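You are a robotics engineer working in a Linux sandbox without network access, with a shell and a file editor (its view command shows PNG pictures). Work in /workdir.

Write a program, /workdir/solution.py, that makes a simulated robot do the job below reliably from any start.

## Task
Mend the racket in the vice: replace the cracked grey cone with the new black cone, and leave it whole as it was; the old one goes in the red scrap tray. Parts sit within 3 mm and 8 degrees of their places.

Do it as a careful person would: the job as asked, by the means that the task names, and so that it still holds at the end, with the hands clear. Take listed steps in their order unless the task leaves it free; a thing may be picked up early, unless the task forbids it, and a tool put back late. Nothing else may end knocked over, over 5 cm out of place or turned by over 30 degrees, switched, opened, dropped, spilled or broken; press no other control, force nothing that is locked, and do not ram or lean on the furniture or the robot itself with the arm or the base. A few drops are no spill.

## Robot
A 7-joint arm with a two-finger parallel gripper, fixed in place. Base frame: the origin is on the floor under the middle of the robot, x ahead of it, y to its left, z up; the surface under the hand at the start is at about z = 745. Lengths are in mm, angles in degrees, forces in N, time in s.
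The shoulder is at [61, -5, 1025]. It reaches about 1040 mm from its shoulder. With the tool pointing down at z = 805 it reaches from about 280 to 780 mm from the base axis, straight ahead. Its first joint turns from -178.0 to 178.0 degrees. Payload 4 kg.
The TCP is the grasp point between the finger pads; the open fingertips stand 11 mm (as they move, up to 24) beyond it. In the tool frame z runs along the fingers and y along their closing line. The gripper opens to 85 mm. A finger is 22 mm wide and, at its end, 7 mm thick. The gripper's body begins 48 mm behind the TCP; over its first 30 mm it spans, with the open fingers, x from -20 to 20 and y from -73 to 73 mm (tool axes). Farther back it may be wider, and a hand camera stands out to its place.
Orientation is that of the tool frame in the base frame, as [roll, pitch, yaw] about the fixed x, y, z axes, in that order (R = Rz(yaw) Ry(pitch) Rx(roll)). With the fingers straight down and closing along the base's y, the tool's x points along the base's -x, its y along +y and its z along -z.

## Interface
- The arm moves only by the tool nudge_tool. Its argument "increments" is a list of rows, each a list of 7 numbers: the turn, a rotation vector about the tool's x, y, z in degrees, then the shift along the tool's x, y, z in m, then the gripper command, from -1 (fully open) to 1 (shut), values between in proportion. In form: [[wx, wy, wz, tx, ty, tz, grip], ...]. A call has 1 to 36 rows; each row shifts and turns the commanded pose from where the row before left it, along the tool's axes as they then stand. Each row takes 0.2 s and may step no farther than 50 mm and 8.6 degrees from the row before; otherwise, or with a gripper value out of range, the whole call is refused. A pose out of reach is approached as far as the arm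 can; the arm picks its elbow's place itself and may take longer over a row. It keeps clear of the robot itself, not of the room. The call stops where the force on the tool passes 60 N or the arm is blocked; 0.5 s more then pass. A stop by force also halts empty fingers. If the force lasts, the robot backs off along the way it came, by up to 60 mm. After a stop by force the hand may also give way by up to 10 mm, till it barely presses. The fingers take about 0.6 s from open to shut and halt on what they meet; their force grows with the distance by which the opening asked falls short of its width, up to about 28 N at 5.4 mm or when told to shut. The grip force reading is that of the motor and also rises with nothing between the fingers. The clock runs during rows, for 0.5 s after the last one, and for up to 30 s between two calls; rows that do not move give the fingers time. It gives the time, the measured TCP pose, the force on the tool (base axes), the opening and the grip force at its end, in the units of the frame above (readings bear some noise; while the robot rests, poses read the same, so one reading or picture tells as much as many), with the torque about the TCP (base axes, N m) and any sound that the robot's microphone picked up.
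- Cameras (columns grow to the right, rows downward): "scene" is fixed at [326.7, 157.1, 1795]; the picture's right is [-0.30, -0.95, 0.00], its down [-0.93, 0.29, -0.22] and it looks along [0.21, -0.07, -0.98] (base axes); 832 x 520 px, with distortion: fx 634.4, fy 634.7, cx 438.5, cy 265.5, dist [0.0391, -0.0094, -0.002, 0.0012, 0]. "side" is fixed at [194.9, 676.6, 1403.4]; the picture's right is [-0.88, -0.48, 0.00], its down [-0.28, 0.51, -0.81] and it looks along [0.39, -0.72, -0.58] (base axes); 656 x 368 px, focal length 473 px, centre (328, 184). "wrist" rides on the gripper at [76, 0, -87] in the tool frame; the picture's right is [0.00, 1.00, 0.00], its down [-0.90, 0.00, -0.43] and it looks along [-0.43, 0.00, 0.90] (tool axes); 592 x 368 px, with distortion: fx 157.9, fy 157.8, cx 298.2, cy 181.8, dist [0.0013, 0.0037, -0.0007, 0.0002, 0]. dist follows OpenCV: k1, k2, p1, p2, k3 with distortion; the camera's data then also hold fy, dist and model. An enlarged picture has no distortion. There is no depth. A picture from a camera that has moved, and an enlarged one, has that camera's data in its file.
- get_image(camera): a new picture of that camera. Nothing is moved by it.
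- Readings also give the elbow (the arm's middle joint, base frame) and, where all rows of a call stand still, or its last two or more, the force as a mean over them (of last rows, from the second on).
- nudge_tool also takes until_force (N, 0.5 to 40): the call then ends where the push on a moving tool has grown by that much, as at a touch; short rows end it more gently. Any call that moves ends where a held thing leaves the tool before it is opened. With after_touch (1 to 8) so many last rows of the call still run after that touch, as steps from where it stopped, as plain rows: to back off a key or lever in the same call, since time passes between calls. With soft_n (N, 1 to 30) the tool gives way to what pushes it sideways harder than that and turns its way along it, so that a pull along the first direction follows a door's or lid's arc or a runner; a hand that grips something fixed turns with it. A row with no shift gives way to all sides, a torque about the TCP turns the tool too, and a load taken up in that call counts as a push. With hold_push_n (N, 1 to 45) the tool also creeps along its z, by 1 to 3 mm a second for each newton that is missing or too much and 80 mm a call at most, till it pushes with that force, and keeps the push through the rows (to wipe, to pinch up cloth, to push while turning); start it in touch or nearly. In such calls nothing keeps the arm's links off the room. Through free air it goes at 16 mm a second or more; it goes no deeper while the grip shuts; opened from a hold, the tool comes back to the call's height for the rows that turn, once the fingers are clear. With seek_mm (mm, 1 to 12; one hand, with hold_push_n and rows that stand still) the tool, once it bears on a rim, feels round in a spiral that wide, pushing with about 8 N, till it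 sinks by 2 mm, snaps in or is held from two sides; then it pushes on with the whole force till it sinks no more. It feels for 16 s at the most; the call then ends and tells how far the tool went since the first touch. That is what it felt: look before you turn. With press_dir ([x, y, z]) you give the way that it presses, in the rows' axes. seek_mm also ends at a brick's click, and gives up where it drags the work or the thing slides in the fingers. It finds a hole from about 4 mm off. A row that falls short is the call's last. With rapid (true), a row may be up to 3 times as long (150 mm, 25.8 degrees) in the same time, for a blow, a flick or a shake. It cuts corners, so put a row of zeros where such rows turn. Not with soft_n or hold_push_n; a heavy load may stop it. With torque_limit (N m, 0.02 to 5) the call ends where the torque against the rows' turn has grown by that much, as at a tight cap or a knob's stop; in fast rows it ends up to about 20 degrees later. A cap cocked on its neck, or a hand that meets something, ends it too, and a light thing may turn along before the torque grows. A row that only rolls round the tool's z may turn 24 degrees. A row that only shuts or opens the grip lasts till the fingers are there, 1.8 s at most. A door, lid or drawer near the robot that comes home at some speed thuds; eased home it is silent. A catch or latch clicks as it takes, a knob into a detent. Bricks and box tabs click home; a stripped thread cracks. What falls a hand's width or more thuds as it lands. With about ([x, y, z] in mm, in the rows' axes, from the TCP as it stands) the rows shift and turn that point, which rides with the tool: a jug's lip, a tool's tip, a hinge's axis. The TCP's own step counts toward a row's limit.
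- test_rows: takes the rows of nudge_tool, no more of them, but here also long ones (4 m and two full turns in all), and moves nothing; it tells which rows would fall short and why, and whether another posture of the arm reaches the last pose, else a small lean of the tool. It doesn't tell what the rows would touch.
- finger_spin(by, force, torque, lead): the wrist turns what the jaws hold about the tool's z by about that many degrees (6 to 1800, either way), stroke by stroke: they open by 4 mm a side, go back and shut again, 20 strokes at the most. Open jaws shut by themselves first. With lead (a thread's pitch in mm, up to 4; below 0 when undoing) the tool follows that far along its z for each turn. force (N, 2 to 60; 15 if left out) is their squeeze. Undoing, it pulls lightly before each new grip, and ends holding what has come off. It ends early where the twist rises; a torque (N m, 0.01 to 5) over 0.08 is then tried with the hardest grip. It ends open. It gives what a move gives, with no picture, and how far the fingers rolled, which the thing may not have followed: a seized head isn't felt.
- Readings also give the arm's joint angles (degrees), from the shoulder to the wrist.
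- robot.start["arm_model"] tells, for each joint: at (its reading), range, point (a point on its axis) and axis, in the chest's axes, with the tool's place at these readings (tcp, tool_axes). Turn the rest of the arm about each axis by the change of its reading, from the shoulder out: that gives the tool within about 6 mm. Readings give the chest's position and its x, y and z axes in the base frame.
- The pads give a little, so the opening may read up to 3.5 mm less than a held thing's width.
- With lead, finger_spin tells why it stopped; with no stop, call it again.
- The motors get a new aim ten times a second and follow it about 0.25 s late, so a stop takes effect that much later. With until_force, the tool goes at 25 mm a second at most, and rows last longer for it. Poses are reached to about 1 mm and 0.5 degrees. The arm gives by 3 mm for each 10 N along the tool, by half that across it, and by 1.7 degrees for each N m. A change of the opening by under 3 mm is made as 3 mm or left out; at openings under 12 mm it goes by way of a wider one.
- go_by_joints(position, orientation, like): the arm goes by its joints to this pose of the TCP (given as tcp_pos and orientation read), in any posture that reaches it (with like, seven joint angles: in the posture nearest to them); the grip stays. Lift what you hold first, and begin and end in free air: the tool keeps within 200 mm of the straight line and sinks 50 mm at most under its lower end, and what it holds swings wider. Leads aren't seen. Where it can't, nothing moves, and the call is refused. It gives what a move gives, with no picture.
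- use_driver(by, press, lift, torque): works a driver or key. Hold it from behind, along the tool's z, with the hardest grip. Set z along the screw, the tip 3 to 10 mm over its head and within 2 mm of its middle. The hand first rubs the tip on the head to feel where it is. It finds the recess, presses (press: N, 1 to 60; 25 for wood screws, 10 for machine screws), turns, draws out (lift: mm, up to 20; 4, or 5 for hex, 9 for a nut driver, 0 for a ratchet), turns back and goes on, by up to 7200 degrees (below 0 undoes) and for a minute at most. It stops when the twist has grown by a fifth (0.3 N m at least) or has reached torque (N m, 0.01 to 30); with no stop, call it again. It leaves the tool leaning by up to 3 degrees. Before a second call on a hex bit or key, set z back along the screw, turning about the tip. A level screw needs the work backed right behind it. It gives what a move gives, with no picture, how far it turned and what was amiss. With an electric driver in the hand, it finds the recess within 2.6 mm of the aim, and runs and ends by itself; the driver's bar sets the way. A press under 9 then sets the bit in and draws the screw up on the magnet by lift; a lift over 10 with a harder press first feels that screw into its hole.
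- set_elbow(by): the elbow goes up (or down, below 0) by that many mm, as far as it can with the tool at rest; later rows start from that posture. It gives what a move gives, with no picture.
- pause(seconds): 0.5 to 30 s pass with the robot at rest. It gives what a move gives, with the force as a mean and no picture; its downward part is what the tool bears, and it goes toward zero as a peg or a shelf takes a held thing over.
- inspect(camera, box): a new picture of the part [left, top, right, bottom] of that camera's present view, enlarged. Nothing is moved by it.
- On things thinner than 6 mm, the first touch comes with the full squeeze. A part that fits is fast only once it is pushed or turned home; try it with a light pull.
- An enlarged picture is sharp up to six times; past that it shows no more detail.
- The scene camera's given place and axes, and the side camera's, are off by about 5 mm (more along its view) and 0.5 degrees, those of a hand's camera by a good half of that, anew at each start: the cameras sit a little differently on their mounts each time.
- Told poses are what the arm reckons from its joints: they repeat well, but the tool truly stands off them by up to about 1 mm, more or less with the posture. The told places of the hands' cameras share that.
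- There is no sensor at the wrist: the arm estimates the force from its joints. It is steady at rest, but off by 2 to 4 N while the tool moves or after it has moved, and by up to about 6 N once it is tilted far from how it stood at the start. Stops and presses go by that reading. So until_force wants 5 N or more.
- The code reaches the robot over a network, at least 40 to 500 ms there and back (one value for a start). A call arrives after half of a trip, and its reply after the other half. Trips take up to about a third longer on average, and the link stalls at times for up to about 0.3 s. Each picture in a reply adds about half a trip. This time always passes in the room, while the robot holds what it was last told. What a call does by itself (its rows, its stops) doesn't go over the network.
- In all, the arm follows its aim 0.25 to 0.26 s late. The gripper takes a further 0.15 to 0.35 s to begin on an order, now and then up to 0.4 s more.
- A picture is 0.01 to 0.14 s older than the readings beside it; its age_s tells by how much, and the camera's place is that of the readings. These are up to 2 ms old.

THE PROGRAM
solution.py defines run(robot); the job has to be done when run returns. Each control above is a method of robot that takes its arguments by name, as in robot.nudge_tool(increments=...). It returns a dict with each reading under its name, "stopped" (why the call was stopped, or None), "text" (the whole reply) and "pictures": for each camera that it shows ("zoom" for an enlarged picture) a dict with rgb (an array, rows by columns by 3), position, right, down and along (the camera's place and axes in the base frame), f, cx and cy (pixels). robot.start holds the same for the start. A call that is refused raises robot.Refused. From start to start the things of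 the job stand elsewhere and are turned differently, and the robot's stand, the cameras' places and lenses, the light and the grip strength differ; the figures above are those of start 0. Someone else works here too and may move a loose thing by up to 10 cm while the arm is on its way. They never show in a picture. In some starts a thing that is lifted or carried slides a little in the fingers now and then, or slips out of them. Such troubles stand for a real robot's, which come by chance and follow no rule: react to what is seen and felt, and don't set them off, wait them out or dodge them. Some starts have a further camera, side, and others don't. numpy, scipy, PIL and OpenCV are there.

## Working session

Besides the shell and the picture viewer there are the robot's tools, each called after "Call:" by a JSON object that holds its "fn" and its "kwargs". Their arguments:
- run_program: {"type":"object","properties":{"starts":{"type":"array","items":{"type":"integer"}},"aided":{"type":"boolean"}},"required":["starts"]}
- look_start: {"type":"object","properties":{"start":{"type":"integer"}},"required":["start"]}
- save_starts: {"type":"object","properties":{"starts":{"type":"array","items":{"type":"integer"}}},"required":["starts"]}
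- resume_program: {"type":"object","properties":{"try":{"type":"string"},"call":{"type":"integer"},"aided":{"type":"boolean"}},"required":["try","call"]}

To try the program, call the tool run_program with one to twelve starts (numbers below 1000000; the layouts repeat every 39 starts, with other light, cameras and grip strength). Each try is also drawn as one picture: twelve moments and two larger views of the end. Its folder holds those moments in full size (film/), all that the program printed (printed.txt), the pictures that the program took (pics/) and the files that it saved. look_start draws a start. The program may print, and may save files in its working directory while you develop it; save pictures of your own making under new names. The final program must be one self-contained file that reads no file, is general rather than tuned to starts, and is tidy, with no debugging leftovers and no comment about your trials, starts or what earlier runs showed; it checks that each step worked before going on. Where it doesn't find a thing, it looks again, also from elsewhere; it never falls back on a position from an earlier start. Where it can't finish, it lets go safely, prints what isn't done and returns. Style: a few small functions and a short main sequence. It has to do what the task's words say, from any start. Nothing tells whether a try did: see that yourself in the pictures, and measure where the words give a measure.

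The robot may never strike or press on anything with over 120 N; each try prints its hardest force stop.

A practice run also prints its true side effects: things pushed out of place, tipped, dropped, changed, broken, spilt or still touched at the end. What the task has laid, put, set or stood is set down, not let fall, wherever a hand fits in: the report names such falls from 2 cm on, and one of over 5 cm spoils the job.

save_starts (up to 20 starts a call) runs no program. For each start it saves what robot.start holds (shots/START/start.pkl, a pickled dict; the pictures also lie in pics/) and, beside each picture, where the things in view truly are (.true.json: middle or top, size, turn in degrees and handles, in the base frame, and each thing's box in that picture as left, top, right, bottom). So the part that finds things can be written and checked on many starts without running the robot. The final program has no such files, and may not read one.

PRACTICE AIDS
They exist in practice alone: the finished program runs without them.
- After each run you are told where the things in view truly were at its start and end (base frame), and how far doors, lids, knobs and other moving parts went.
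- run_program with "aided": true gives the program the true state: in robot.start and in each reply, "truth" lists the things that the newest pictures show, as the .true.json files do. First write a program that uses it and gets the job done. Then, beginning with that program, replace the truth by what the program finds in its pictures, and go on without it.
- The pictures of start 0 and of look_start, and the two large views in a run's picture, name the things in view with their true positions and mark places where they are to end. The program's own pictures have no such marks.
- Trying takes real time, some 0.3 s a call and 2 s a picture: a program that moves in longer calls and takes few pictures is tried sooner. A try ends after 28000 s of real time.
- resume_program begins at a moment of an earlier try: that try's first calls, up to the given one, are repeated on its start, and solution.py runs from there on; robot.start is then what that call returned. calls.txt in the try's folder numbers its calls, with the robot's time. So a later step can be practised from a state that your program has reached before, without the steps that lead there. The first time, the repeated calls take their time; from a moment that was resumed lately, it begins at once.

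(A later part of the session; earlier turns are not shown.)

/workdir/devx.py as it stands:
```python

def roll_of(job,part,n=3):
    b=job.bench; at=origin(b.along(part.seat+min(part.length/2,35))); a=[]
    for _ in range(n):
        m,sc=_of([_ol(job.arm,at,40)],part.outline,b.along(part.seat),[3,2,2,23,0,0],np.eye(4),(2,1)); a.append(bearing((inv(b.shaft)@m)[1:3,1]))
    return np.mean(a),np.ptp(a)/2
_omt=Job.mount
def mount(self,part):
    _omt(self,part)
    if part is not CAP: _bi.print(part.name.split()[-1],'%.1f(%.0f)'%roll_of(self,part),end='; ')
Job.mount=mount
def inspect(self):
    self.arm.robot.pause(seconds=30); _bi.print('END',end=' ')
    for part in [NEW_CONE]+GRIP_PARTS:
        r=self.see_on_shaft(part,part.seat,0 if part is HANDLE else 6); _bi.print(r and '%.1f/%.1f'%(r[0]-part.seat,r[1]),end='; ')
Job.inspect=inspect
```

Call:
{"fn": "run_program", "kwargs": {"starts": [37,89,25,22,28,34], "aided": true}}

```text
start 37: the program ran to its end; ended at 506 s after 224 calls; force stops 0; side effects: none; picture: runs/027_start37/film.png
truly, at the start (base frame, mm): new black cone middle [545.0, -95.0, 758.0], turned 62.0 degrees; blue collar middle [696.0, 112.0, 804.0], turned -90.0 degrees; orange racket handle middle [696.0, 185.0, 804.0], turned 90.0 degrees; balance ring middle [696.0, 255.0, 804.0], turned -90.0 degrees; white butt cap middle [696.0, 271.0, 805.0], turned -90.0 degrees; cracked grey cone middle [696.0, 83.0, 804.0], turned -90.0 degrees; red scrap tray top [687.0, 337.0, 749.0], turned -83.0 degrees
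truly, at the end (base frame, mm): new black cone middle [696.0, 83.0, 804.0], turned -180.0 degrees; blue collar middle [696.0, 112.0, 804.0], turned -180.0 degrees; orange racket handle middle [696.0, 184.0, 804.0], turned -180.0 degrees; balance ring middle [696.0, 254.0, 804.0], turned -180.0 degrees; white butt cap middle [696.0, 271.0, 805.0], turned 0.0 degrees; cracked grey cone middle [687.0, 346.0, 761.0], turned 0.0 degrees; red scrap tray top [687.0, 337.0, 749.0], turned -83.0 degrees; red scrap tray middle [687.0, 337.0, 759.0], turned -83.0 degrees; handle leaflet middle [874.0, 248.0, 878.0], turned -87.0 degrees
cone 5.6(0); collar 12.7(0); handle 6.5(2); ring 8.2(1); END -1.0/6.0; -0.3/12.7; 0.0/8.9; -1.3/8.7; -0.6/-2.5; The racket is mended.

start 89: the program ran to its end; ended at 373 s after 199 calls; force stops 0; side effects: none; picture: runs/027_start89/film.png
truly, at the start (base frame, mm): new black cone middle [546.0, -43.0, 758.0], turned 57.0 degrees; blue collar middle [696.0, 12.0, 804.0], turned -90.0 degrees; orange racket handle middle [696.0, 84.0, 804.0], turned 90.0 degrees; balance ring middle [696.0, 154.0, 804.0], turned -90.0 degrees; white butt cap middle [696.0, 171.0, 805.0], turned -90.0 degrees; cracked grey cone middle [696.0, -17.0, 804.0], turned -90.0 degrees; red scrap tray top [678.0, 133.0, 749.0], turned 68.0 degrees; red scrap tray middle [678.0, 133.0, 759.0], turned 68.0 degrees
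truly, at the end (base frame, mm): new black cone middle [696.0, -17.0, 804.0], turned -180.0 degrees; blue collar middle [696.0, 12.0, 804.0], turned -180.0 degrees; orange racket handle middle [696.0, 84.0, 804.0], turned 180.0 degrees; balance ring middle [696.0, 154.0, 804.0], turned -180.0 degrees; white butt cap middle [696.0, 171.0, 805.0], turned 0.0 degrees; cracked grey cone middle [664.0, 120.0, 763.0], turned -109.0 degrees; red scrap tray top [678.0, 133.0, 749.0], turned 68.0 degrees; red scrap tray middle [678.0, 133.0, 759.0], turned 68.0 degrees; handle leaflet middle [873.0, 125.0, 878.0], turned -87.0 degrees
cone 1.0(0); collar 12.6(0); handle 0.4(0); ring 9.2(1); END -0.7/2.6; -0.3/13.2; 0.0/0.3; -1.0/9.6; -0.3/-1.6; The racket is mended.

start 25: the program ran to its end; ended at 426 s after 203 calls; force stops 0; side effects: none; picture: runs/027_start25/film.png
truly, at the start (base frame, mm): new black cone middle [418.0, -38.0, 758.0], turned 61.0 degrees; blue collar middle [646.0, 12.0, 804.0], turned -90.0 degrees; orange racket handle middle [646.0, 85.0, 804.0], turned 90.0 degrees; balance ring middle [646.0, 155.0, 804.0], turned -90.0 degrees; white butt cap middle [646.0, 171.0, 805.0], turned -90.0 degrees; cracked grey cone middle [646.0, -17.0, 804.0], turned -90.0 degrees; red scrap tray top [664.0, 220.0, 749.0], turned 11.0 degrees; red scrap tray middle [664.0, 220.0, 759.0], turned 11.0 degrees
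truly, at the end (base frame, mm): new black cone middle [646.0, -17.0, 804.0], turned -180.0 degrees; blue collar middle [646.0, 12.0, 804.0], turned -180.0 degrees; orange racket handle middle [646.0, 84.0, 804.0], turned -180.0 degrees; balance ring middle [646.0, 154.0, 804.0], turned -180.0 degrees; white butt cap middle [646.0, 171.0, 805.0], turned 0.0 degrees; cracked grey cone middle [654.0, 226.0, 761.0], turned -54.0 degrees; red scrap tray top [664.0, 220.0, 749.0], turned 11.0 degrees; red scrap tray middle [664.0, 220.0, 759.0], turned 11.0 degrees; handle leaflet middle [891.0, 120.0, 878.0], turned -88.0 degrees
cone 2.8(0); collar 12.4(0); handle 7.0(1); ring 6.6(2); END -0.9/4.2; -0.8/13.4; -0.0/12.0; -1.2/9.1; -0.5/-1.2; The racket is mended.

start 22: the program ran to its end; ended at 346 s after 196 calls; force stops 0; side effects: none; picture: runs/027_start22/film.png
truly, at the start (base frame, mm): new black cone middle [452.0, -51.0, 758.0], turned 79.0 degrees; blue collar middle [596.0, 112.0, 804.0], turned -90.0 degrees; orange racket handle middle [596.0, 185.0, 804.0], turned 90.0 degrees; balance ring middle [596.0, 255.0, 804.0], turned -90.0 degrees; white butt cap middle [596.0, 271.0, 805.0], turned -90.0 degrees; cracked grey cone middle [596.0, 83.0, 804.0], turned -90.0 degrees; red scrap tray top [472.0, 91.0, 749.0], turned -151.0 degrees; red scrap tray middle [472.0, 91.0, 759.0], turned -151.0 degrees
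truly, at the end (base frame, mm): new black cone middle [596.0, 83.0, 804.0], turned -180.0 degrees; blue collar middle [596.0, 112.0, 804.0], turned -180.0 degrees; orange racket handle middle [596.0, 184.0, 804.0], turned -180.0 degrees; balance ring middle [596.0, 254.0, 804.0], turned -180.0 degrees; white butt cap middle [596.0, 271.0, 805.0], turned 0.0 degrees; cracked grey cone middle [473.0, 91.0, 761.0], turned 108.0 degrees; red scrap tray top [472.0, 91.0, 749.0], turned -151.0 degrees; handle leaflet middle [801.0, 267.0, 878.0], turned -95.0 degrees; red scrap tray middle [472.0, 91.0, 759.0], turned -151.0 degrees
cone 2.1(0); collar 13.0(0); handle 5.1(1); ring 6.4(1); END -0.2/3.5; -0.3/14.3; 0.0/10.3; -1.1/9.5; -0.2/-1.8; The racket is mended.

start 28: the program ran to its end; ended at 359 s after 193 calls; force stops 0; side effects: none; picture: runs/027_start28/film.png
truly, at the start (base frame, mm): new black cone middle [398.0, -100.0, 758.0], turned 78.0 degrees; blue collar middle [596.0, 12.0, 804.0], turned -90.0 degrees; orange racket handle middle [596.0, 85.0, 804.0], turned 90.0 degrees; balance ring middle [596.0, 155.0, 804.0], turned -90.0 degrees; white butt cap middle [596.0, 171.0, 805.0], turned -90.0 degrees; cracked grey cone middle [596.0, -17.0, 804.0], turned -90.0 degrees; red scrap tray top [487.0, 44.0, 749.0], turned -162.0 degrees; red scrap tray middle [487.0, 44.0, 759.0], turned -162.0 degrees; handle leaflet middle [794.0, -41.0, 878.0], turned -94.0 degrees
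truly, at the end (base frame, mm): new black cone middle [596.0, -17.0, 804.0], turned -180.0 degrees; blue collar middle [596.0, 12.0, 804.0], turned 180.0 degrees; orange racket handle middle [596.0, 84.0, 804.0], turned -180.0 degrees; balance ring middle [596.0, 154.0, 804.0], turned -180.0 degrees; white butt cap middle [596.0, 171.0, 805.0], turned -179.0 degrees; cracked grey cone middle [488.0, 44.0, 761.0], turned 108.0 degrees; red scrap tray top [487.0, 44.0, 749.0], turned -162.0 degrees; red scrap tray middle [487.0, 44.0, 759.0], turned -162.0 degrees; handle leaflet middle [794.0, -41.0, 878.0], turned -94.0 degrees
cone 2.0(0); collar 12.6(0); handle 5.8(1); ring 6.1(1); END -0.6/4.3; -0.6/14.4; 0.0/9.5; -1.3/8.3; -0.5/0.7; The racket is mended.

start 34: the program ran to its end; ended at 353 s after 208 calls; force stops 0; side effects: none; picture: runs/027_start34/film.png
truly, at the start (base frame, mm): new black cone middle [487.0, -110.0, 758.0], turned 102.0 degrees; blue collar middle [596.0, 62.0, 804.0], turned -90.0 degrees; orange racket handle middle [596.0, 135.0, 804.0], turned 90.0 degrees; balance ring middle [596.0, 205.0, 804.0], turned -90.0 degrees; white butt cap middle [596.0, 221.0, 805.0], turned -90.0 degrees; cracked grey cone middle [596.0, 33.0, 804.0], turned -90.0 degrees; red scrap tray top [442.0, 49.0, 749.0], turned -143.0 degrees; red scrap tray middle [442.0, 49.0, 759.0], turned -143.0 degrees; handle leaflet middle [802.0, 38.0, 878.0], turned -94.0 degrees
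truly, at the end (base frame, mm): new black cone middle [596.0, 33.0, 805.0], turned -180.0 degrees; blue collar middle [596.0, 62.0, 805.0], turned -180.0 degrees; orange racket handle middle [596.0, 134.0, 804.0], turned -180.0 degrees; balance ring middle [596.0, 204.0, 804.0], turned -180.0 degrees; white butt cap middle [596.0, 221.0, 805.0], turned -3.0 degrees; cracked grey cone middle [442.0, 48.0, 761.0], turned 126.0 degrees; red scrap tray top [442.0, 49.0, 749.0], turned -143.0 degrees; red scrap tray middle [442.0, 49.0, 759.0], turned -143.0 degrees; handle leaflet middle [802.0, 38.0, 878.0], turned -94.0 degrees
cone 3.0(0); collar 3.8(3); handle 0.4(0); ring 5.1(3); END 0.2/3.3; 0.7/5.6; 0.0/-0.0; -1.1/8.6; 0.5/-0.5; The racket is mended.
```

```bash
cd /workdir; for s in 22 25 34; do awk '/== mount collar/{p=1} /== mount handle/{p=0} p' runs/027_start$s/log.txt | grep "mv enter\|slide_home\|measure_grip<\|jaws" | sed 's/<mount//g; s/j6,7.*\]  *//; s/  */ /g' | cut -c1-140 | tail -6; grep exits runs/027_start$s/log.txt; done; awk '/== mount collar/{p=1} p' runs/026_start22/log.txt | grep -B9 "TRIAL 0.8 -6 0 0" | sed 's/j6,7.*\]  *//; s/  */ /g' | cut -c1-140
```

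```text
 fit measure_grip<enter [598.5 287.3 804.7] h=89.8 p=0.0 score=0.41 d=[ 2.3 -0.8 -1.1]
 mv enter t=208 c=[597.2 287. 819.6 -90.2 14.8 0. ] e=[ 0.4 -1.3 0.3] F=[0.8, -0.5, 0.5] op=26.8 
 mv enter t=211 c=[596.7 265. 818.8 -90.2 14.9 -0.1] e=[-0. -0.3 -0.5] F=[-1.3, 1.0, -1.9] op=26.8 
 mv slide_home t=218 c=[596.7 122.2 817.9 -90.1 14.9 0. ] e=[1.2 1.4 4.1] F=[-4.0, 3.4, 1.6] op=26.8 
 mv slide_home t=220 c=[596.8 112.8 818.2 -89.8 15.1 0.1] e=[1.3 8. 4.4] F=[-1.5, 10.2, 1.8] op=26.8 
 jaws 43 -> 42.9 gf=0.0 F=[0.2, 0.3, 0.3]
exits [[-0.2, 1.3], [0.6, 0.6], [0.7, 0.1], [0.7, -0.2], [0.3, 0.5]] cpu 16
 fit measure_grip<enter [647.1 187.5 805.4] h=89.8 p=0.2 score=0.37 d=[ 1. -0.1 -0.7]
 mv enter t=270 c=[647.3 189.5 820.2 -90.2 15.2 0. ] e=[ 0.5 -0.6 0.8] F=[-0.8, 1.4, -1.1] op=26.9 
 mv enter t=273 c=[646.8 167.5 819.5 -90.2 15.2 -0.1] e=[-0.1 0.4 0.1] F=[-2.4, 3.7, 0.8] op=26.9 
 mv slide_home t=280 c=[646.9 25.9 818.7 -90. 15.2 0.2] e=[1. 3.3 4.8] F=[-3.2, 5.2, 3.9] op=26.9 
 mv slide_home t=282 c=[646.7 13.7 818.6 -89.7 15.3 0.2] e=[0.8 7.1 4.7] F=[-4.9, 11.3, 4.7] op=26.9 
 jaws 43 -> 42.8 gf=0.0 F=[-1.5, 3.6, -0.2]
exits [[-0.2, 1.4], [0.0, 0.8], [-0.2, 0.9], [1.0, 0.8], [1.1, 1.0]] cpu 19
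 fit measure_grip<enter [597.7 235.5 806.6] h=89.7 p=-0.0 score=0.39 d=[ 0.3 -0.1 0.4]
 mv enter t=222 c=[597.6 239.6 819.3 -90.3 15. -0.1] e=[ 0.4 -0.4 0.7] F=[0.9, -1.6, -1.4] op=26.7 
 mv enter t=225 c=[597.2 217. 818.6 -90.3 15. -0.2] e=[ 0.1 -0. -0. ] F=[-0.1, 0.4, -1.5] op=26.7 
 mv slide_home t=231 c=[597.2 75.9 818. -90. 15.2 0.1] e=[1.3 3.4 4.9] F=[-3.8, 5.7, 6.1] op=26.7 
 mv slide_home t=233 c=[597.4 64.3 817.8 -89.8 15.4 0.1] e=[1.5 7.8 4.7] F=[-1.5, 11.4, 3.9] op=26.7 
 jaws 43 -> 42.9 gf=0.0 F=[1.0, 2.0, -1.7]
exits [[-0.4, 0.6], [0.3, 0.0], [0.2, 0.3], [0.0, -0.3], [-0.1, 0.4]] cpu 17
TRIAL 0 -6 0 0 [-2.6, 6.1, 8.9] 26.8 8.757923155821649 0.7459642038415373
 mv trial<mount<_persist t=385 c=[596.7 115.7 843.4 -89.9 14.8 -0.1] e=[-0. 0.6 -0.3] F=[0.3, 0.8, 0.6] op=42.9 
 mv trial<mount<_persist t=386 c=[598.8 115.5 818.3 -92.6 15. -9. ] e=[ 0.1 0.4 -0.2] F=[0.6, 0.0, 1.3] op=42.9 
 jaws 0 -> 27.3 gf=40.8 F=[0.4, -0.1, 1.6]
 mv trial<mount<_persist t=389 c=[596.9 132.4 818.7 -90.1 15. -0.3] e=[ 0.2 1.3 -0. ] F=[-0.5, -0.7, 0.1] op=27.3 
 mv trial<mount<_persist t=390 c=[596.5 127.4 818.4 -89.8 15.3 -0.1] e=[0.6 4.3 5.7] F=[-1.4, 5.7, 9.5] op=27.3 
 mv trial<mount<_persist t=392 c=[596.4 115.6 818.3 -89.8 15.3 -0. ] e=[0.5 7.5 5.6] F=[-0.6, 7.7, 9.0] op=27.3 
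 jaws 43 -> 43.2 gf=0.1 F=[0.5, -0.6, -0.1]
 mv trial<mount<_persist t=395 c=[596.8 114.9 863.5 -89.8 14.8 -0. ] e=[ 0.1 -0.2 -0.2] F=[-0.2, -0.4, 0.1] op=42.9 
TRIAL 0.8 -6 0 0 [-0.6, 7.7, 9.0] 27.3 -0.9446396435345648 0.763268404219468
```

```bash
cd /workdir; wc -l core.py dev.py devx.py; cat core.py | sed -n 1,480p
```

```text
  949 core.py
   72 dev.py
   16 devx.py
 1037 total
"""Mend the racket: strip the grip off its shaft, scrap the cracked cone, rebuild with the new one.

Poses are 4 x 4 matrices, lengths are in mm. A part's frame lies in the middle of its front face
(the one toward the racket's head), with x along its bore and z through a flat. The shaft's frame
is that of a seated cone. Things are found by fitting their edges to the hand camera's pictures.
"""
from collections import namedtuple
from contextlib import suppress
from itertools import dropwhile, product

import cv2
import numpy as np
from numpy.linalg import inv, norm
from scipy.optimize import differential_evolution
from scipy.spatial.transform import Rotation

TABLE = 745.0
SHAFT_HEIGHT = 59.5
TIP = 213.5
SHOULDER = np.array([61.0, -5.0, 1025.0])
UPPER_ARM, FOREARM, HAND_LENGTH = 421.0, 314.0, 309.5
TRAY_LENGTH, TRAY_WIDTH, TRAY_RIM, TRAY_FLOOR = 120.0, 95.0, 28.0, 4.0
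LOOKOUTS = [(540, 100, 180), (520, -130, 180), (500, 300, 180), (460, -50, 90), (460, 250, 270)]
SPREAD = 16.0
STANDOFF = 12.0
GOOD_FIT = 0.2
TRIES, REBUILDS = 5, 2


class Mishap(Exception):
    """A step did not work."""


# ---------------------------------------------------------------- geometry

def shift(x=0.0, y=0.0, z=0.0):
    pose = np.eye(4)
    pose[:3, 3] = x, y, z
    return pose


def turn(order, *degrees):
    pose = np.eye(4)
    pose[:3, :3] = Rotation.from_euler(order, [degrees], degrees=True).as_matrix()[0]
    return pose


def apply(pose, points):
    return points @ np.swapaxes(pose[..., :3, :3], -1, -2) + pose[..., None, :3, 3]


def origin(pose):
    return pose[:3, 3]


def bearing(vector):
    return np.degrees(np.arctan2(vector[1], vector[0]))


def pointing_down(place, heading, tilt=15):
    """Tool pose whose camera looks toward heading, the fingers leaning that way by tilt."""
    return shift(*place) @ turn('ZY', heading, 180 - tilt)


def coordinates(tool):
    """Place, yaw, pitch and roll of the tool, with the yaw that the wrist can take."""
    yaw, pitch, roll = Rotation.from_matrix((tool @ turn('X', 180))[:3, :3]).as_euler('ZYX', degrees=True)
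    arm = bearing(origin(tool) - SHOULDER)
    return np.r_[origin(tool), arm + (yaw - arm + 180) % 360 - 180, pitch, roll]


def tool_at(x, y, z, yaw, pitch, roll):
    return shift(x, y, z) @ turn('ZYX', yaw, pitch, roll + 180)


def apart(one, other):
    """Distance of two tool poses, a degree counting as a millimetre."""
    return norm(coordinates(one) - coordinates(other))


def between(start, goal, step):
    a, b = coordinates(start), coordinates(goal)
    count = int(max(norm((b - a)[:3]) / step, norm((b - a)[3:]) / 7)) + 1
    return [tool_at(*values) for values in np.linspace(a, b, count + 1)]


def drawn_in(tool, distance):
    """The tool pose, shifted level toward the robot."""
    way = (SHOULDER - origin(tool))[:2]
    return shift(*way * distance / norm(way)) @ tool


def routes(start, goal):
    """Waypoints that lead up from start and across to over goal; the low and straight routes first."""
    for height in min(start[2, 3], goal[2, 3]) + np.arange(0, 300, 15):
        up, over = (shift(z=max(height - end[2, 3], 0)) @ end for end in (start, goal))
        yield [up, over]
        halfway = tool_at(*(coordinates(up) + coordinates(over)) / 2)
        yield [up, drawn_in(halfway, 100), over]
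        yield [up, drawn_in(up, 130), drawn_in(over, 130), over]


def reachable(tool):
    """Whether elbow and wrist stay within their ranges at this pose."""
    wrist = origin(tool) - HAND_LENGTH * tool[:3, 2] - SHOULDER
    span = norm(wrist)
    if tool[2, 2] > -0.65 or not 300 < span < UPPER_ARM + FOREARM - 8:
        return False
    bend = np.arccos((span ** 2 + FOREARM ** 2 - UPPER_ARM ** 2) / (2 * span * FOREARM))
    forearm = turn('ZY', bearing(wrist), np.degrees(bend - np.arcsin(wrist[2] / span)))[:3, 0]
    twist = coordinates(tool)[3] - bearing(origin(tool) - SHOULDER)
    return forearm @ tool[:3, 2] > np.cos(np.radians(110)) and abs(twist) < 160


def box_points(box, gap=6.0):
    """Points on the faces of a box that is given as its x, y and z ranges."""
    ticks = [np.linspace(low, high, int(abs(high - low) / gap) + 2) for low, high in box]
    points = np.stack(np.meshgrid(*ticks), axis=-1).reshape(-1, 3)
    return points[(points[..., None] == np.array(box)).any(axis=(1, 2))]


# ---------------------------------------------------------------- shapes

def outline(edges, gap=2.0):
    """Points along edges (start, end, normals of the two faces), with directions and normals."""
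    rows = []
    for start, end, *normals in edges:
        way = np.subtract(end, start)
        count = max(1, round(norm(way) / gap))
        rows += [[start + way * (k + 0.5) / count, way / norm(way), *normals] for k in range(count)]
    return np.array(rows, np.float32).transpose(1, 0, 2)


def octagon_edges(profile, bores):
    """Edges of an eight-sided part; profile lists (x, width across flats), bores the open ends."""
    def corner(i, k):
        angle, radius = (k + 0.5) * np.pi / 4, profile[i][1] / 2 / np.cos(np.pi / 8)
        return profile[i][0], radius * np.cos(angle), radius * np.sin(angle)

    def facet(i, k):
        if not 0 <= i < len(profile) - 1:
            return np.sign(i), 0, 0
        run, rise = np.subtract(profile[i + 1], profile[i]) * (1, 0.5)
        return -rise, run * np.cos(k * np.pi / 4), run * np.sin(k * np.pi / 4)

    edges = []
    for i, k in product(range(len(profile)), range(8)):
        edges.append((corner(i, k - 1), corner(i, k), facet(i - 1, k), facet(i, k)))
        if i + 1 < len(profile) and profile[i + 1][0] - profile[i][0] > 3:
            edges.append((corner(i, k), corner(i + 1, k), facet(i, k), facet(i, k + 1)))
    for x in bores:
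        rim = [(x, 5 * np.cos(a), 5 * np.sin(a)) for a in np.linspace(0, 2 * np.pi, 17)]
        face = (1 if x else -1, 0, 0)
        edges += [(a, b, face, face) for a, b in zip(rim, rim[1:])]
    return edges


def tray_outline():
    up, edges = (0, 0, 1), []
    for inset in (0, 3):
        x, y = TRAY_LENGTH / 2 - inset, TRAY_WIDTH / 2 - inset
        for s in (-1, 1):
            edges += [((8 - x, s * y, TRAY_RIM), (x - 8, s * y, TRAY_RIM), up, up),
                      ((s * x, 8 - y, TRAY_RIM), (s * x, y - 8, TRAY_RIM), up, up)]
    return outline(edges, 3.0)


def finger_outline():
    """Edges of the fully open finger pads, in the tool's frame."""
    pad = [((9.6, 43.4, 9.5), (9.6, 49.3, 9.5)), ((7.6, 41.9, 9.5), (-6.6, 41.9, 9.5)),
           ((-9.6, 41.9, 6.5), (-9.6, 41.9, -26.3)), ((9.6, 50, 8.5), (9.6, 50, 2.5)),
           ((-9.6, 42.2, -27.3), (-9.6, 43.9, -27.3))]
    back = (0, 0, -1)
    return outline([(np.multiply(a, (1, s, 1)), np.multiply(b, (1, s, 1)), back, back)
                    for a, b in pad for s in (-1, 1)], 1.0)


def finger_reach(opening):
    """How far the fingertips stand beyond the TCP."""
    return np.sqrt(57.5 ** 2 - (opening / 2 - 5.5) ** 2) - 33.5


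def hand_points(opening):
    """Points on the fingers, the gripper's body and its camera, in the tool's frame."""
    tip, inner = finger_reach(opening), opening / 2
    points = [box_points(box, 12) for box in ([(-20, 20), (-73, 73), (-78, -48)],
                                              [(-68, 100), (-22, 22), (-130, -80)],
                                              [(-40, 40), (-45, 45), (-150, -78)])]
    for box in ([(-11, 11), (inner, inner + 8.5), (tip - 38, tip)],
                [(-15, 15), (inner, inner + 34), (-48, tip - 38)]):
        points += [box_points(box), box_points(box) * (1, -1, 1)]
    return np.vstack(points)


Grip = namedtuple('Grip', 'tool width')


class Part:
    """A part of the racket's grip: its shape, its seat on the shaft and the ways to hold it."""

    def __init__(self, name, profile, seat, hold, blind=False):
        self.name, self.profile, self.seat = name, profile, seat
        self.length, self.width = profile[-1][0], max(width for _, width in profile)
        half, middle = self.width / 2, self.length / 2
        self.box = [(0, self.length), (-half, half), (-half, half)]
        self.middle, self.flip = shift(middle), shift(self.length) @ turn('Z', 180)
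        self.outline = outline(octagon_edges(profile, [0] if blind else [0, self.length]))
        self.lying = shift(-middle, 0, half)
        self.rests = [turn('Z', heading) @ self.lying for heading in range(0, 360, 10)]
        self.grip, self.upright_grip = self.pinch(hold, 0, 15), self.pinch(hold, 0, 0)
        self.grips = [self.pinch(hold, heading, tilt) for tilt in (15, 0, -15) for heading in (0, 180)]
        if self.length < 60:
            self.rests += [turn('ZY', heading, 90) @ shift(-self.length) for heading in range(0, 45, 15)]
            self.rests += [turn('ZY', heading, -90) for heading in range(0, 45, 15)]
            self.grips += [self.pinch(middle, heading, tilt) for tilt in (0, 15, -15) for heading in (90, -90)]
            self.grips += [self.pinch(self.length - 9.1, 0, 45), self.pinch(self.length - 9.1, 180, -45),
                           self.pinch(9.1, 180, 45), self.pinch(9.1, 0, -45)]

    def pinch(self, x, heading, tilt):
        """Grip with the fingertips at x, as deep as they go without touching the table."""
        width = self.length if heading % 180 else self.width
        depth = self.width / 2 - 1.3 - 11 * abs(np.sin(np.radians(tilt)))
        return Grip(pointing_down((x, 0, -depth), heading, tilt) @ shift(z=-finger_reach(width)), width)


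CONE_PROFILE = [(0, 12.8), (20.2, 25), (45, 25)]
OLD_CONE = Part('cracked cone', CONE_PROFILE, seat=0, hold=36)
NEW_CONE = Part('new cone', CONE_PROFILE, seat=0, hold=36)
COLLAR = Part('collar', [(0, 26), (0.5, 27), (13.5, 27), (14, 26)], seat=45, hold=15.5)
HANDLE = Part('handle', [(0, 23.4), (0.8, 25), (129.3, 25), (130, 23.6)], seat=59, hold=45)
RING = Part('balance ring', [(0, 23), (0.5, 24), (9.5, 24), (10, 23)], seat=189.3, hold=16.5)
CAP = Part('butt cap', [(0, 28.2), (0.9, 30), (20.2, 30), (22, 26.4)], seat=199.5, hold=15, blind=True)
GRIP_PARTS = [COLLAR, HANDLE, RING, CAP]

# Shaft, ferrule, vice and racket head as boxes in the shaft's frame.
FIXTURE = [[(-70, TIP), (-4, 4), (-4, 4)], [(-12, 0), (-6, 6), (-6, 6)],
           [(-510, -48), (-52, 52), (-60, -43)], [(-510, -68), (-36, 36), (-60, 14)],
           [(-485, -195), (-102, 102), (-9, 9)]]


def racket_outline():
    """The outer edges of the assembled grip, in the shaft's frame."""
    pieces = []
    for part in [OLD_CONE] + GRIP_PARTS:
        edges = part.outline[:, norm(part.outline[0, :, 1:], axis=1) > 5.5]
        edges[0, :, 0] += part.seat
        pieces.append(edges[:, ::2] if part is HANDLE else edges)
    return np.concatenate(pieces, axis=1)


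RACKET_OUTLINE, TRAY_OUTLINE, FINGER_OUTLINE = racket_outline(), tray_outline(), finger_outline()
TRAY_RESTS = [turn('Z', heading) for heading in range(0, 180, 5)]
TRAY_WALLS = [[(s * 57 - 3, s * 57 + 3), (-47.5, 47.5), (0, TRAY_RIM)] for s in (-1, 1)]
TRAY_WALLS += [[(-60, 60), (s * 44.5 - 3, s * 44.5 + 3), (0, TRAY_RIM)] for s in (-1, 1)]
TRAY_RIMS = [[x, y, (TRAY_RIM - 2, TRAY_RIM)] for x, y, _ in TRAY_WALLS]


# ---------------------------------------------------------------- seeing

class View:
    """A picture with its camera and its field of edges. Pixels are complex numbers."""

    def __init__(self, picture, eye_error=np.zeros(3)):
        self.pose = shift(*picture['position'])
        self.pose[:3, :3] = np.c_[picture['right'], picture['down'], picture['along']]
        self.pose = self.pose @ shift(*eye_error)
        self.focal, self.centre = float(picture['f']), complex(picture['cx'], picture['cy'])
        self.rgb = cv2.GaussianBlur(picture['rgb'].astype(np.float32), (0, 0), 1.0)
        # Squaring doubles an edge's angle, so that it does not matter which side is the brighter.
        field = -((cv2.Sobel(self.rgb, -1, 1, 0) + 1j * cv2.Sobel(self.rgb, -1, 0, 1)) ** 2).sum(axis=2)
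        power = np.abs(field) + 1e-6
        # Only the crests of narrow edges count: shadows make wide ones.
        crest = (power / cv2.dilate(power, np.ones((5, 5)))) ** 2
        narrow = cv2.morphologyEx(power, cv2.MORPH_TOPHAT, np.ones((7, 7))) / power
        field *= crest * narrow ** 2 / (power + 12 * np.median(power))
        self.field = np.dstack([field.real, field.imag]).astype(np.float32)
        self.open = np.ones(power.shape, np.uint8)

    def hide(self, things):
        """Leave out of account what these boxes cover."""
        for pose, box in things:
            pixels = self.project(box_points(np.add(box, (-2, 2)), 500), pose)
            cv2.fillConvexPoly(self.open, cv2.convexHull(np.int32(np.c_[pixels.real, pixels.imag])), 0)
        return self

    def project(self, points, poses=np.eye(4)):
        seen = apply(np.float32(inv(self.pose) @ poses), np.float32(points))
        return self.centre + (seen[..., 0] + 1j * seen[..., 1]) * (self.focal / np.maximum(seen[..., 2], 1))

    def edges(self, blurs):
        blurred = [cv2.GaussianBlur(self.field, (0, 0), b) * np.hypot(1, 1.15 * b) for b in blurs]
        return np.mean(blurred, axis=0, dtype=np.float32) * self.open[..., None]

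    def matches(self, edges, model, poses):
        """For each pose and each point of the model: its match with an edge, its weight and its doubled angle."""
        points, ways, *normals = model
        pixels = self.project(points, poses)
        way = self.project(points + ways, poses) - pixels + 1e-4
        angle = way / way.conj()
        found = sample(edges, pixels).view(np.complex64)[..., 0]
        eye = np.float32(inv(poses) @ self.pose)[:, :3, 3]
        facing = np.any([eye @ normal.T > (points * normal).sum(axis=1) for normal in normals], axis=0)
        weight = facing / facing.sum(axis=1, keepdims=True)
        shown = np.maximum((weight * (found != 0)).sum(axis=1, keepdims=True), 0.6)
        return (found * angle.conj()).real * weight / shown, weight, angle

    def agreement(self, edges, model, poses):
        """For each pose, how well the model's visible edges lie on the picture's."""
        return self.matches(edges, model, poses)[0].sum(axis=1)

    def score(self, model, pose):
        """The agreement of one pose, cut down where all edges that match run the same way."""
        match, weight, angle = self.matches(self.edges([1]), model, pose[None])
        crosswise = (match.sum() - abs((match * angle).sum())) / (1 - abs((weight * angle).sum()))
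        return min(match.sum(), 1.5 * crosswise)

    def colours(self):
        """Masks of what is orange, blue and red, judged against the table's colour."""
        tint = self.rgb / np.median(self.rgb[:len(self.rgb) // 2], axis=(0, 1))
        r, g, b = np.moveaxis(tint / (tint.sum(axis=2, keepdims=True) + 0.2), 2, 0)
        masks = dict(orange=(r - b > 0.24) & (g - b > 0.08), blue=b - r > 0.13,
                     red=(r - g > 0.14) & (g - b < 0.05))
        return {name: mask.astype(np.float32) for name, mask in masks.items()}

    def blobs(self, mask, height):
        """Places at that height of the mask's patches within the arm's reach, with their areas."""
        _, _, stats, pixels = cv2.connectedComponentsWithStats(mask.astype(np.uint8))
        found = []
        for (u, v), count in zip(pixels[1:], stats[1:, cv2.CC_STAT_AREA]):
            ray = self.pose[:3, :3] @ [u - self.centre.real, v - self.centre.imag, self.focal]
            scale = (height - self.pose[2, 3]) / min(ray[2], -1)
            place = origin(self.pose) + ray * scale
            if place[0] > 150 and norm(place - SHOULDER) < 1000:
                found.append((place, count * scale ** 2 * self.focal / abs(ray[2])))
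        return sorted(found, key=lambda blob: -blob[1])


def sample(image, pixels):
    return cv2.remap(image, np.float32(pixels.real), np.float32(pixels.imag), cv2.INTER_LINEAR)


def fit(views, model, pivot, span, local=np.eye(4), blurs=(3, 1)):
    """Best pose, and its score, of a model that stands at local in the frame pivot.

    span tells how far the pivot may shift along and turn about its own axes.
    """
    span = np.array(span, float)
    free = span > 0
    fields = [view.edges(blurs) for view in views]

    def poses(values):
        steps = np.zeros((values.shape[1], 6))
        steps[:, free] = values.T
        moves = np.tile(np.eye(4), (len(steps), 1, 1))
        moves[:, :3, 3] = steps[:, :3]
        moves[:, :3, :3] = Rotation.from_rotvec(steps[:, 3:], degrees=True).as_matrix()
        return pivot @ moves @ local

    def cost(values):
        return -sum(view.agreement(field, model, poses(values)) for view, field in zip(views, fields))

    result = differential_evolution(cost, list(zip(-span[free], span[free])), strategy='randtobest1bin',
                                    maxiter=60, popsize=14, tol=1e-3, recombination=0.9, seed=0,
                                    polish=False, init='sobol', updating='deferred', vectorized=True)
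    best = poses(result.x[:, None])
    return best[0], np.mean([view.agreement(view.edges([1]), model, best) for view in views])


def guess_shaft(view):
    """Rough shaft pose from the blue collar and the orange handle behind it, or None."""
    masks = view.colours()
    middles = np.linspace(HANDLE.seat + 10, RING.seat - 10, 12)[:, None] * (1, 0, 0)
    poses = np.array([shift(*place) @ turn('Z', heading) @ inv(shift(COLLAR.seat) @ COLLAR.middle)
                      for place, area in view.blobs(masks['blue'], TABLE + SHAFT_HEIGHT) if area > 100
                      for heading in range(0, 360, 2)])
    if not len(poses):
        return None
    cover = sample(cv2.GaussianBlur(masks['orange'], (0, 0), 2), view.project(middles, poses)).mean(axis=1)
    return poses[cover.argmax()] if cover.max() > 0.5 else None


def fit_resting(view, model, rests, place, reach):
    """Best pose, and its score, of a thing that rests in one of these ways within reach of a place."""
    edges, rough = view.edges([2.5]), []
    sparse = model[:, ::model.shape[1] // 150 + 1]
    ticks = np.linspace(-reach, reach, 21)
    spots = np.array([shift(*place + (x, y, 0)) for x, y in product(ticks, ticks)])
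    for rest in rests:
        scores = view.agreement(edges, sparse, spots @ rest)
        rough.append((scores.max(), spots[scores.argmax()], rest))
    rough.sort(key=lambda found: -found[0])
    poses = [fit([view], model, spot, [5, 5, 0, 0, 0, 10], rest)[0] for _, spot, rest in rough[:6]]
    return max(((pose, view.score(model, pose)) for pose in poses), key=lambda found: found[1])


# ---------------------------------------------------------------- the arm

class Arm:
    """Moves to tool poses and takes pictures with the hand's camera."""

    def __init__(self, robot):
        self.robot, self.reading = robot, robot.start
        self.aim, self.jaws, self.snapped = self.tool, -1.0, False
        self.camera = View(robot.start['pictures']['wrist'])
        self.to_camera = self.tool
        self.eye_error = np.zeros(3)

    @property
    def tool(self):
        return shift(*self.reading['tcp_pos']) @ turn('xyz', *self.reading['orientation'])

    @property
    def opening(self):
        return self.reading['opening']

    def swing(self, goal):
        """Go by joints into a posture that leaves the wrist room both ways."""
        x, y, z, yaw, pitch, roll = coordinates(goal).tolist()
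        base = float(bearing(origin(goal) - SHOULDER))
        self.reading = self.robot.go_by_joints(position=[x, y, z], orientation=[roll + 180, pitch, yaw],
                                               like=[base, 35, 0, 75, 0, 70, yaw - base])
        self.aim = goal

    def move(self, goal, step=30, **guard):
        """Go straight to goal; False if the move was stopped on its way."""
        path = between(self.aim, goal, step)
        steps = [inv(a) @ b for a, b in zip(path, path[1:])]
        rows = [np.r_[Rotation.from_matrix(s[:3, :3]).as_rotvec(degrees=True), origin(s) / 1000,
                      self.jaws].tolist() for s in steps]
        for first in range(0, len(rows), 36):
            self.reading = self.robot.nudge_tool(increments=rows[first:first + 36], **guard)
            self.snapped |= 'snap' in self.reading['text']
            stopped = bool(self.reading['stopped']) or 'out of reach' in self.reading['text']
            if stopped:
                goal = min(between(self.aim, goal, 0.5), key=lambda pose: apart(pose, self.tool))
                break
        # Rows add up from the robot's last aim, which is not told: keep the estimate of it from drifting.
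        trust = 1.0 if apart(goal, self.tool) > 3.5 else 0.15
        if stopped or norm(self.reading['wrist_force']) < 4:
            goal = tool_at(*coordinates(goal) + trust * (coordinates(self.tool) - coordinates(goal)))
        self.aim = goal
        return not stopped

    def set_jaws(self, opening):
        self.jaws = float(np.clip(1 - 2 * opening / 85, -1, 1))
        self.reading = self.robot.nudge_tool(increments=[[0.0] * 6 + [self.jaws]] * 2)

    def pixel(self, place):
        """Where the hand's camera shows a place, and how many pixels a millimetre takes there."""
        seen = self.to_camera @ inv(self.tool) @ shift(*place)
        return self.camera.project([(0, 0, 0)], seen)[0], self.camera.focal / norm(origin(seen - self.camera.pose))

    def look(self, place=None, radius=60):
        """Picture of the whole view, or enlarged to show that radius around a place."""
        half = middle = np.array(self.camera.rgb.shape[1::-1]) / 2
        if place is not None:
            pixel, scale = self.pixel(place)
            size, half = 2 * half, half * np.clip(radius * scale / half[1], 1 / 6, 1)
            middle = np.clip([pixel.real, pixel.imag], half, size - half)
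        reply = self.robot.inspect(camera='wrist', box=np.r_[middle - half, middle + half].astype(int).tolist())
        return View(reply['pictures']['zoom'], self.eye_error)


# ---------------------------------------------------------------- the bench

def roomiest(options, room, enough):
    """The first option with enough room, or else the one with the most; and its room."""
    best = None, -np.inf
    for option in options:
        best = max(best, (option, room(option)), key=lambda pair: pair[1])
        if best[1] >= enough:
            break
    return best


class Bench:
    """Where things are believed to be, and what room they leave for the hand."""

    def __init__(self):
        self.shaft = self.tray = None
```

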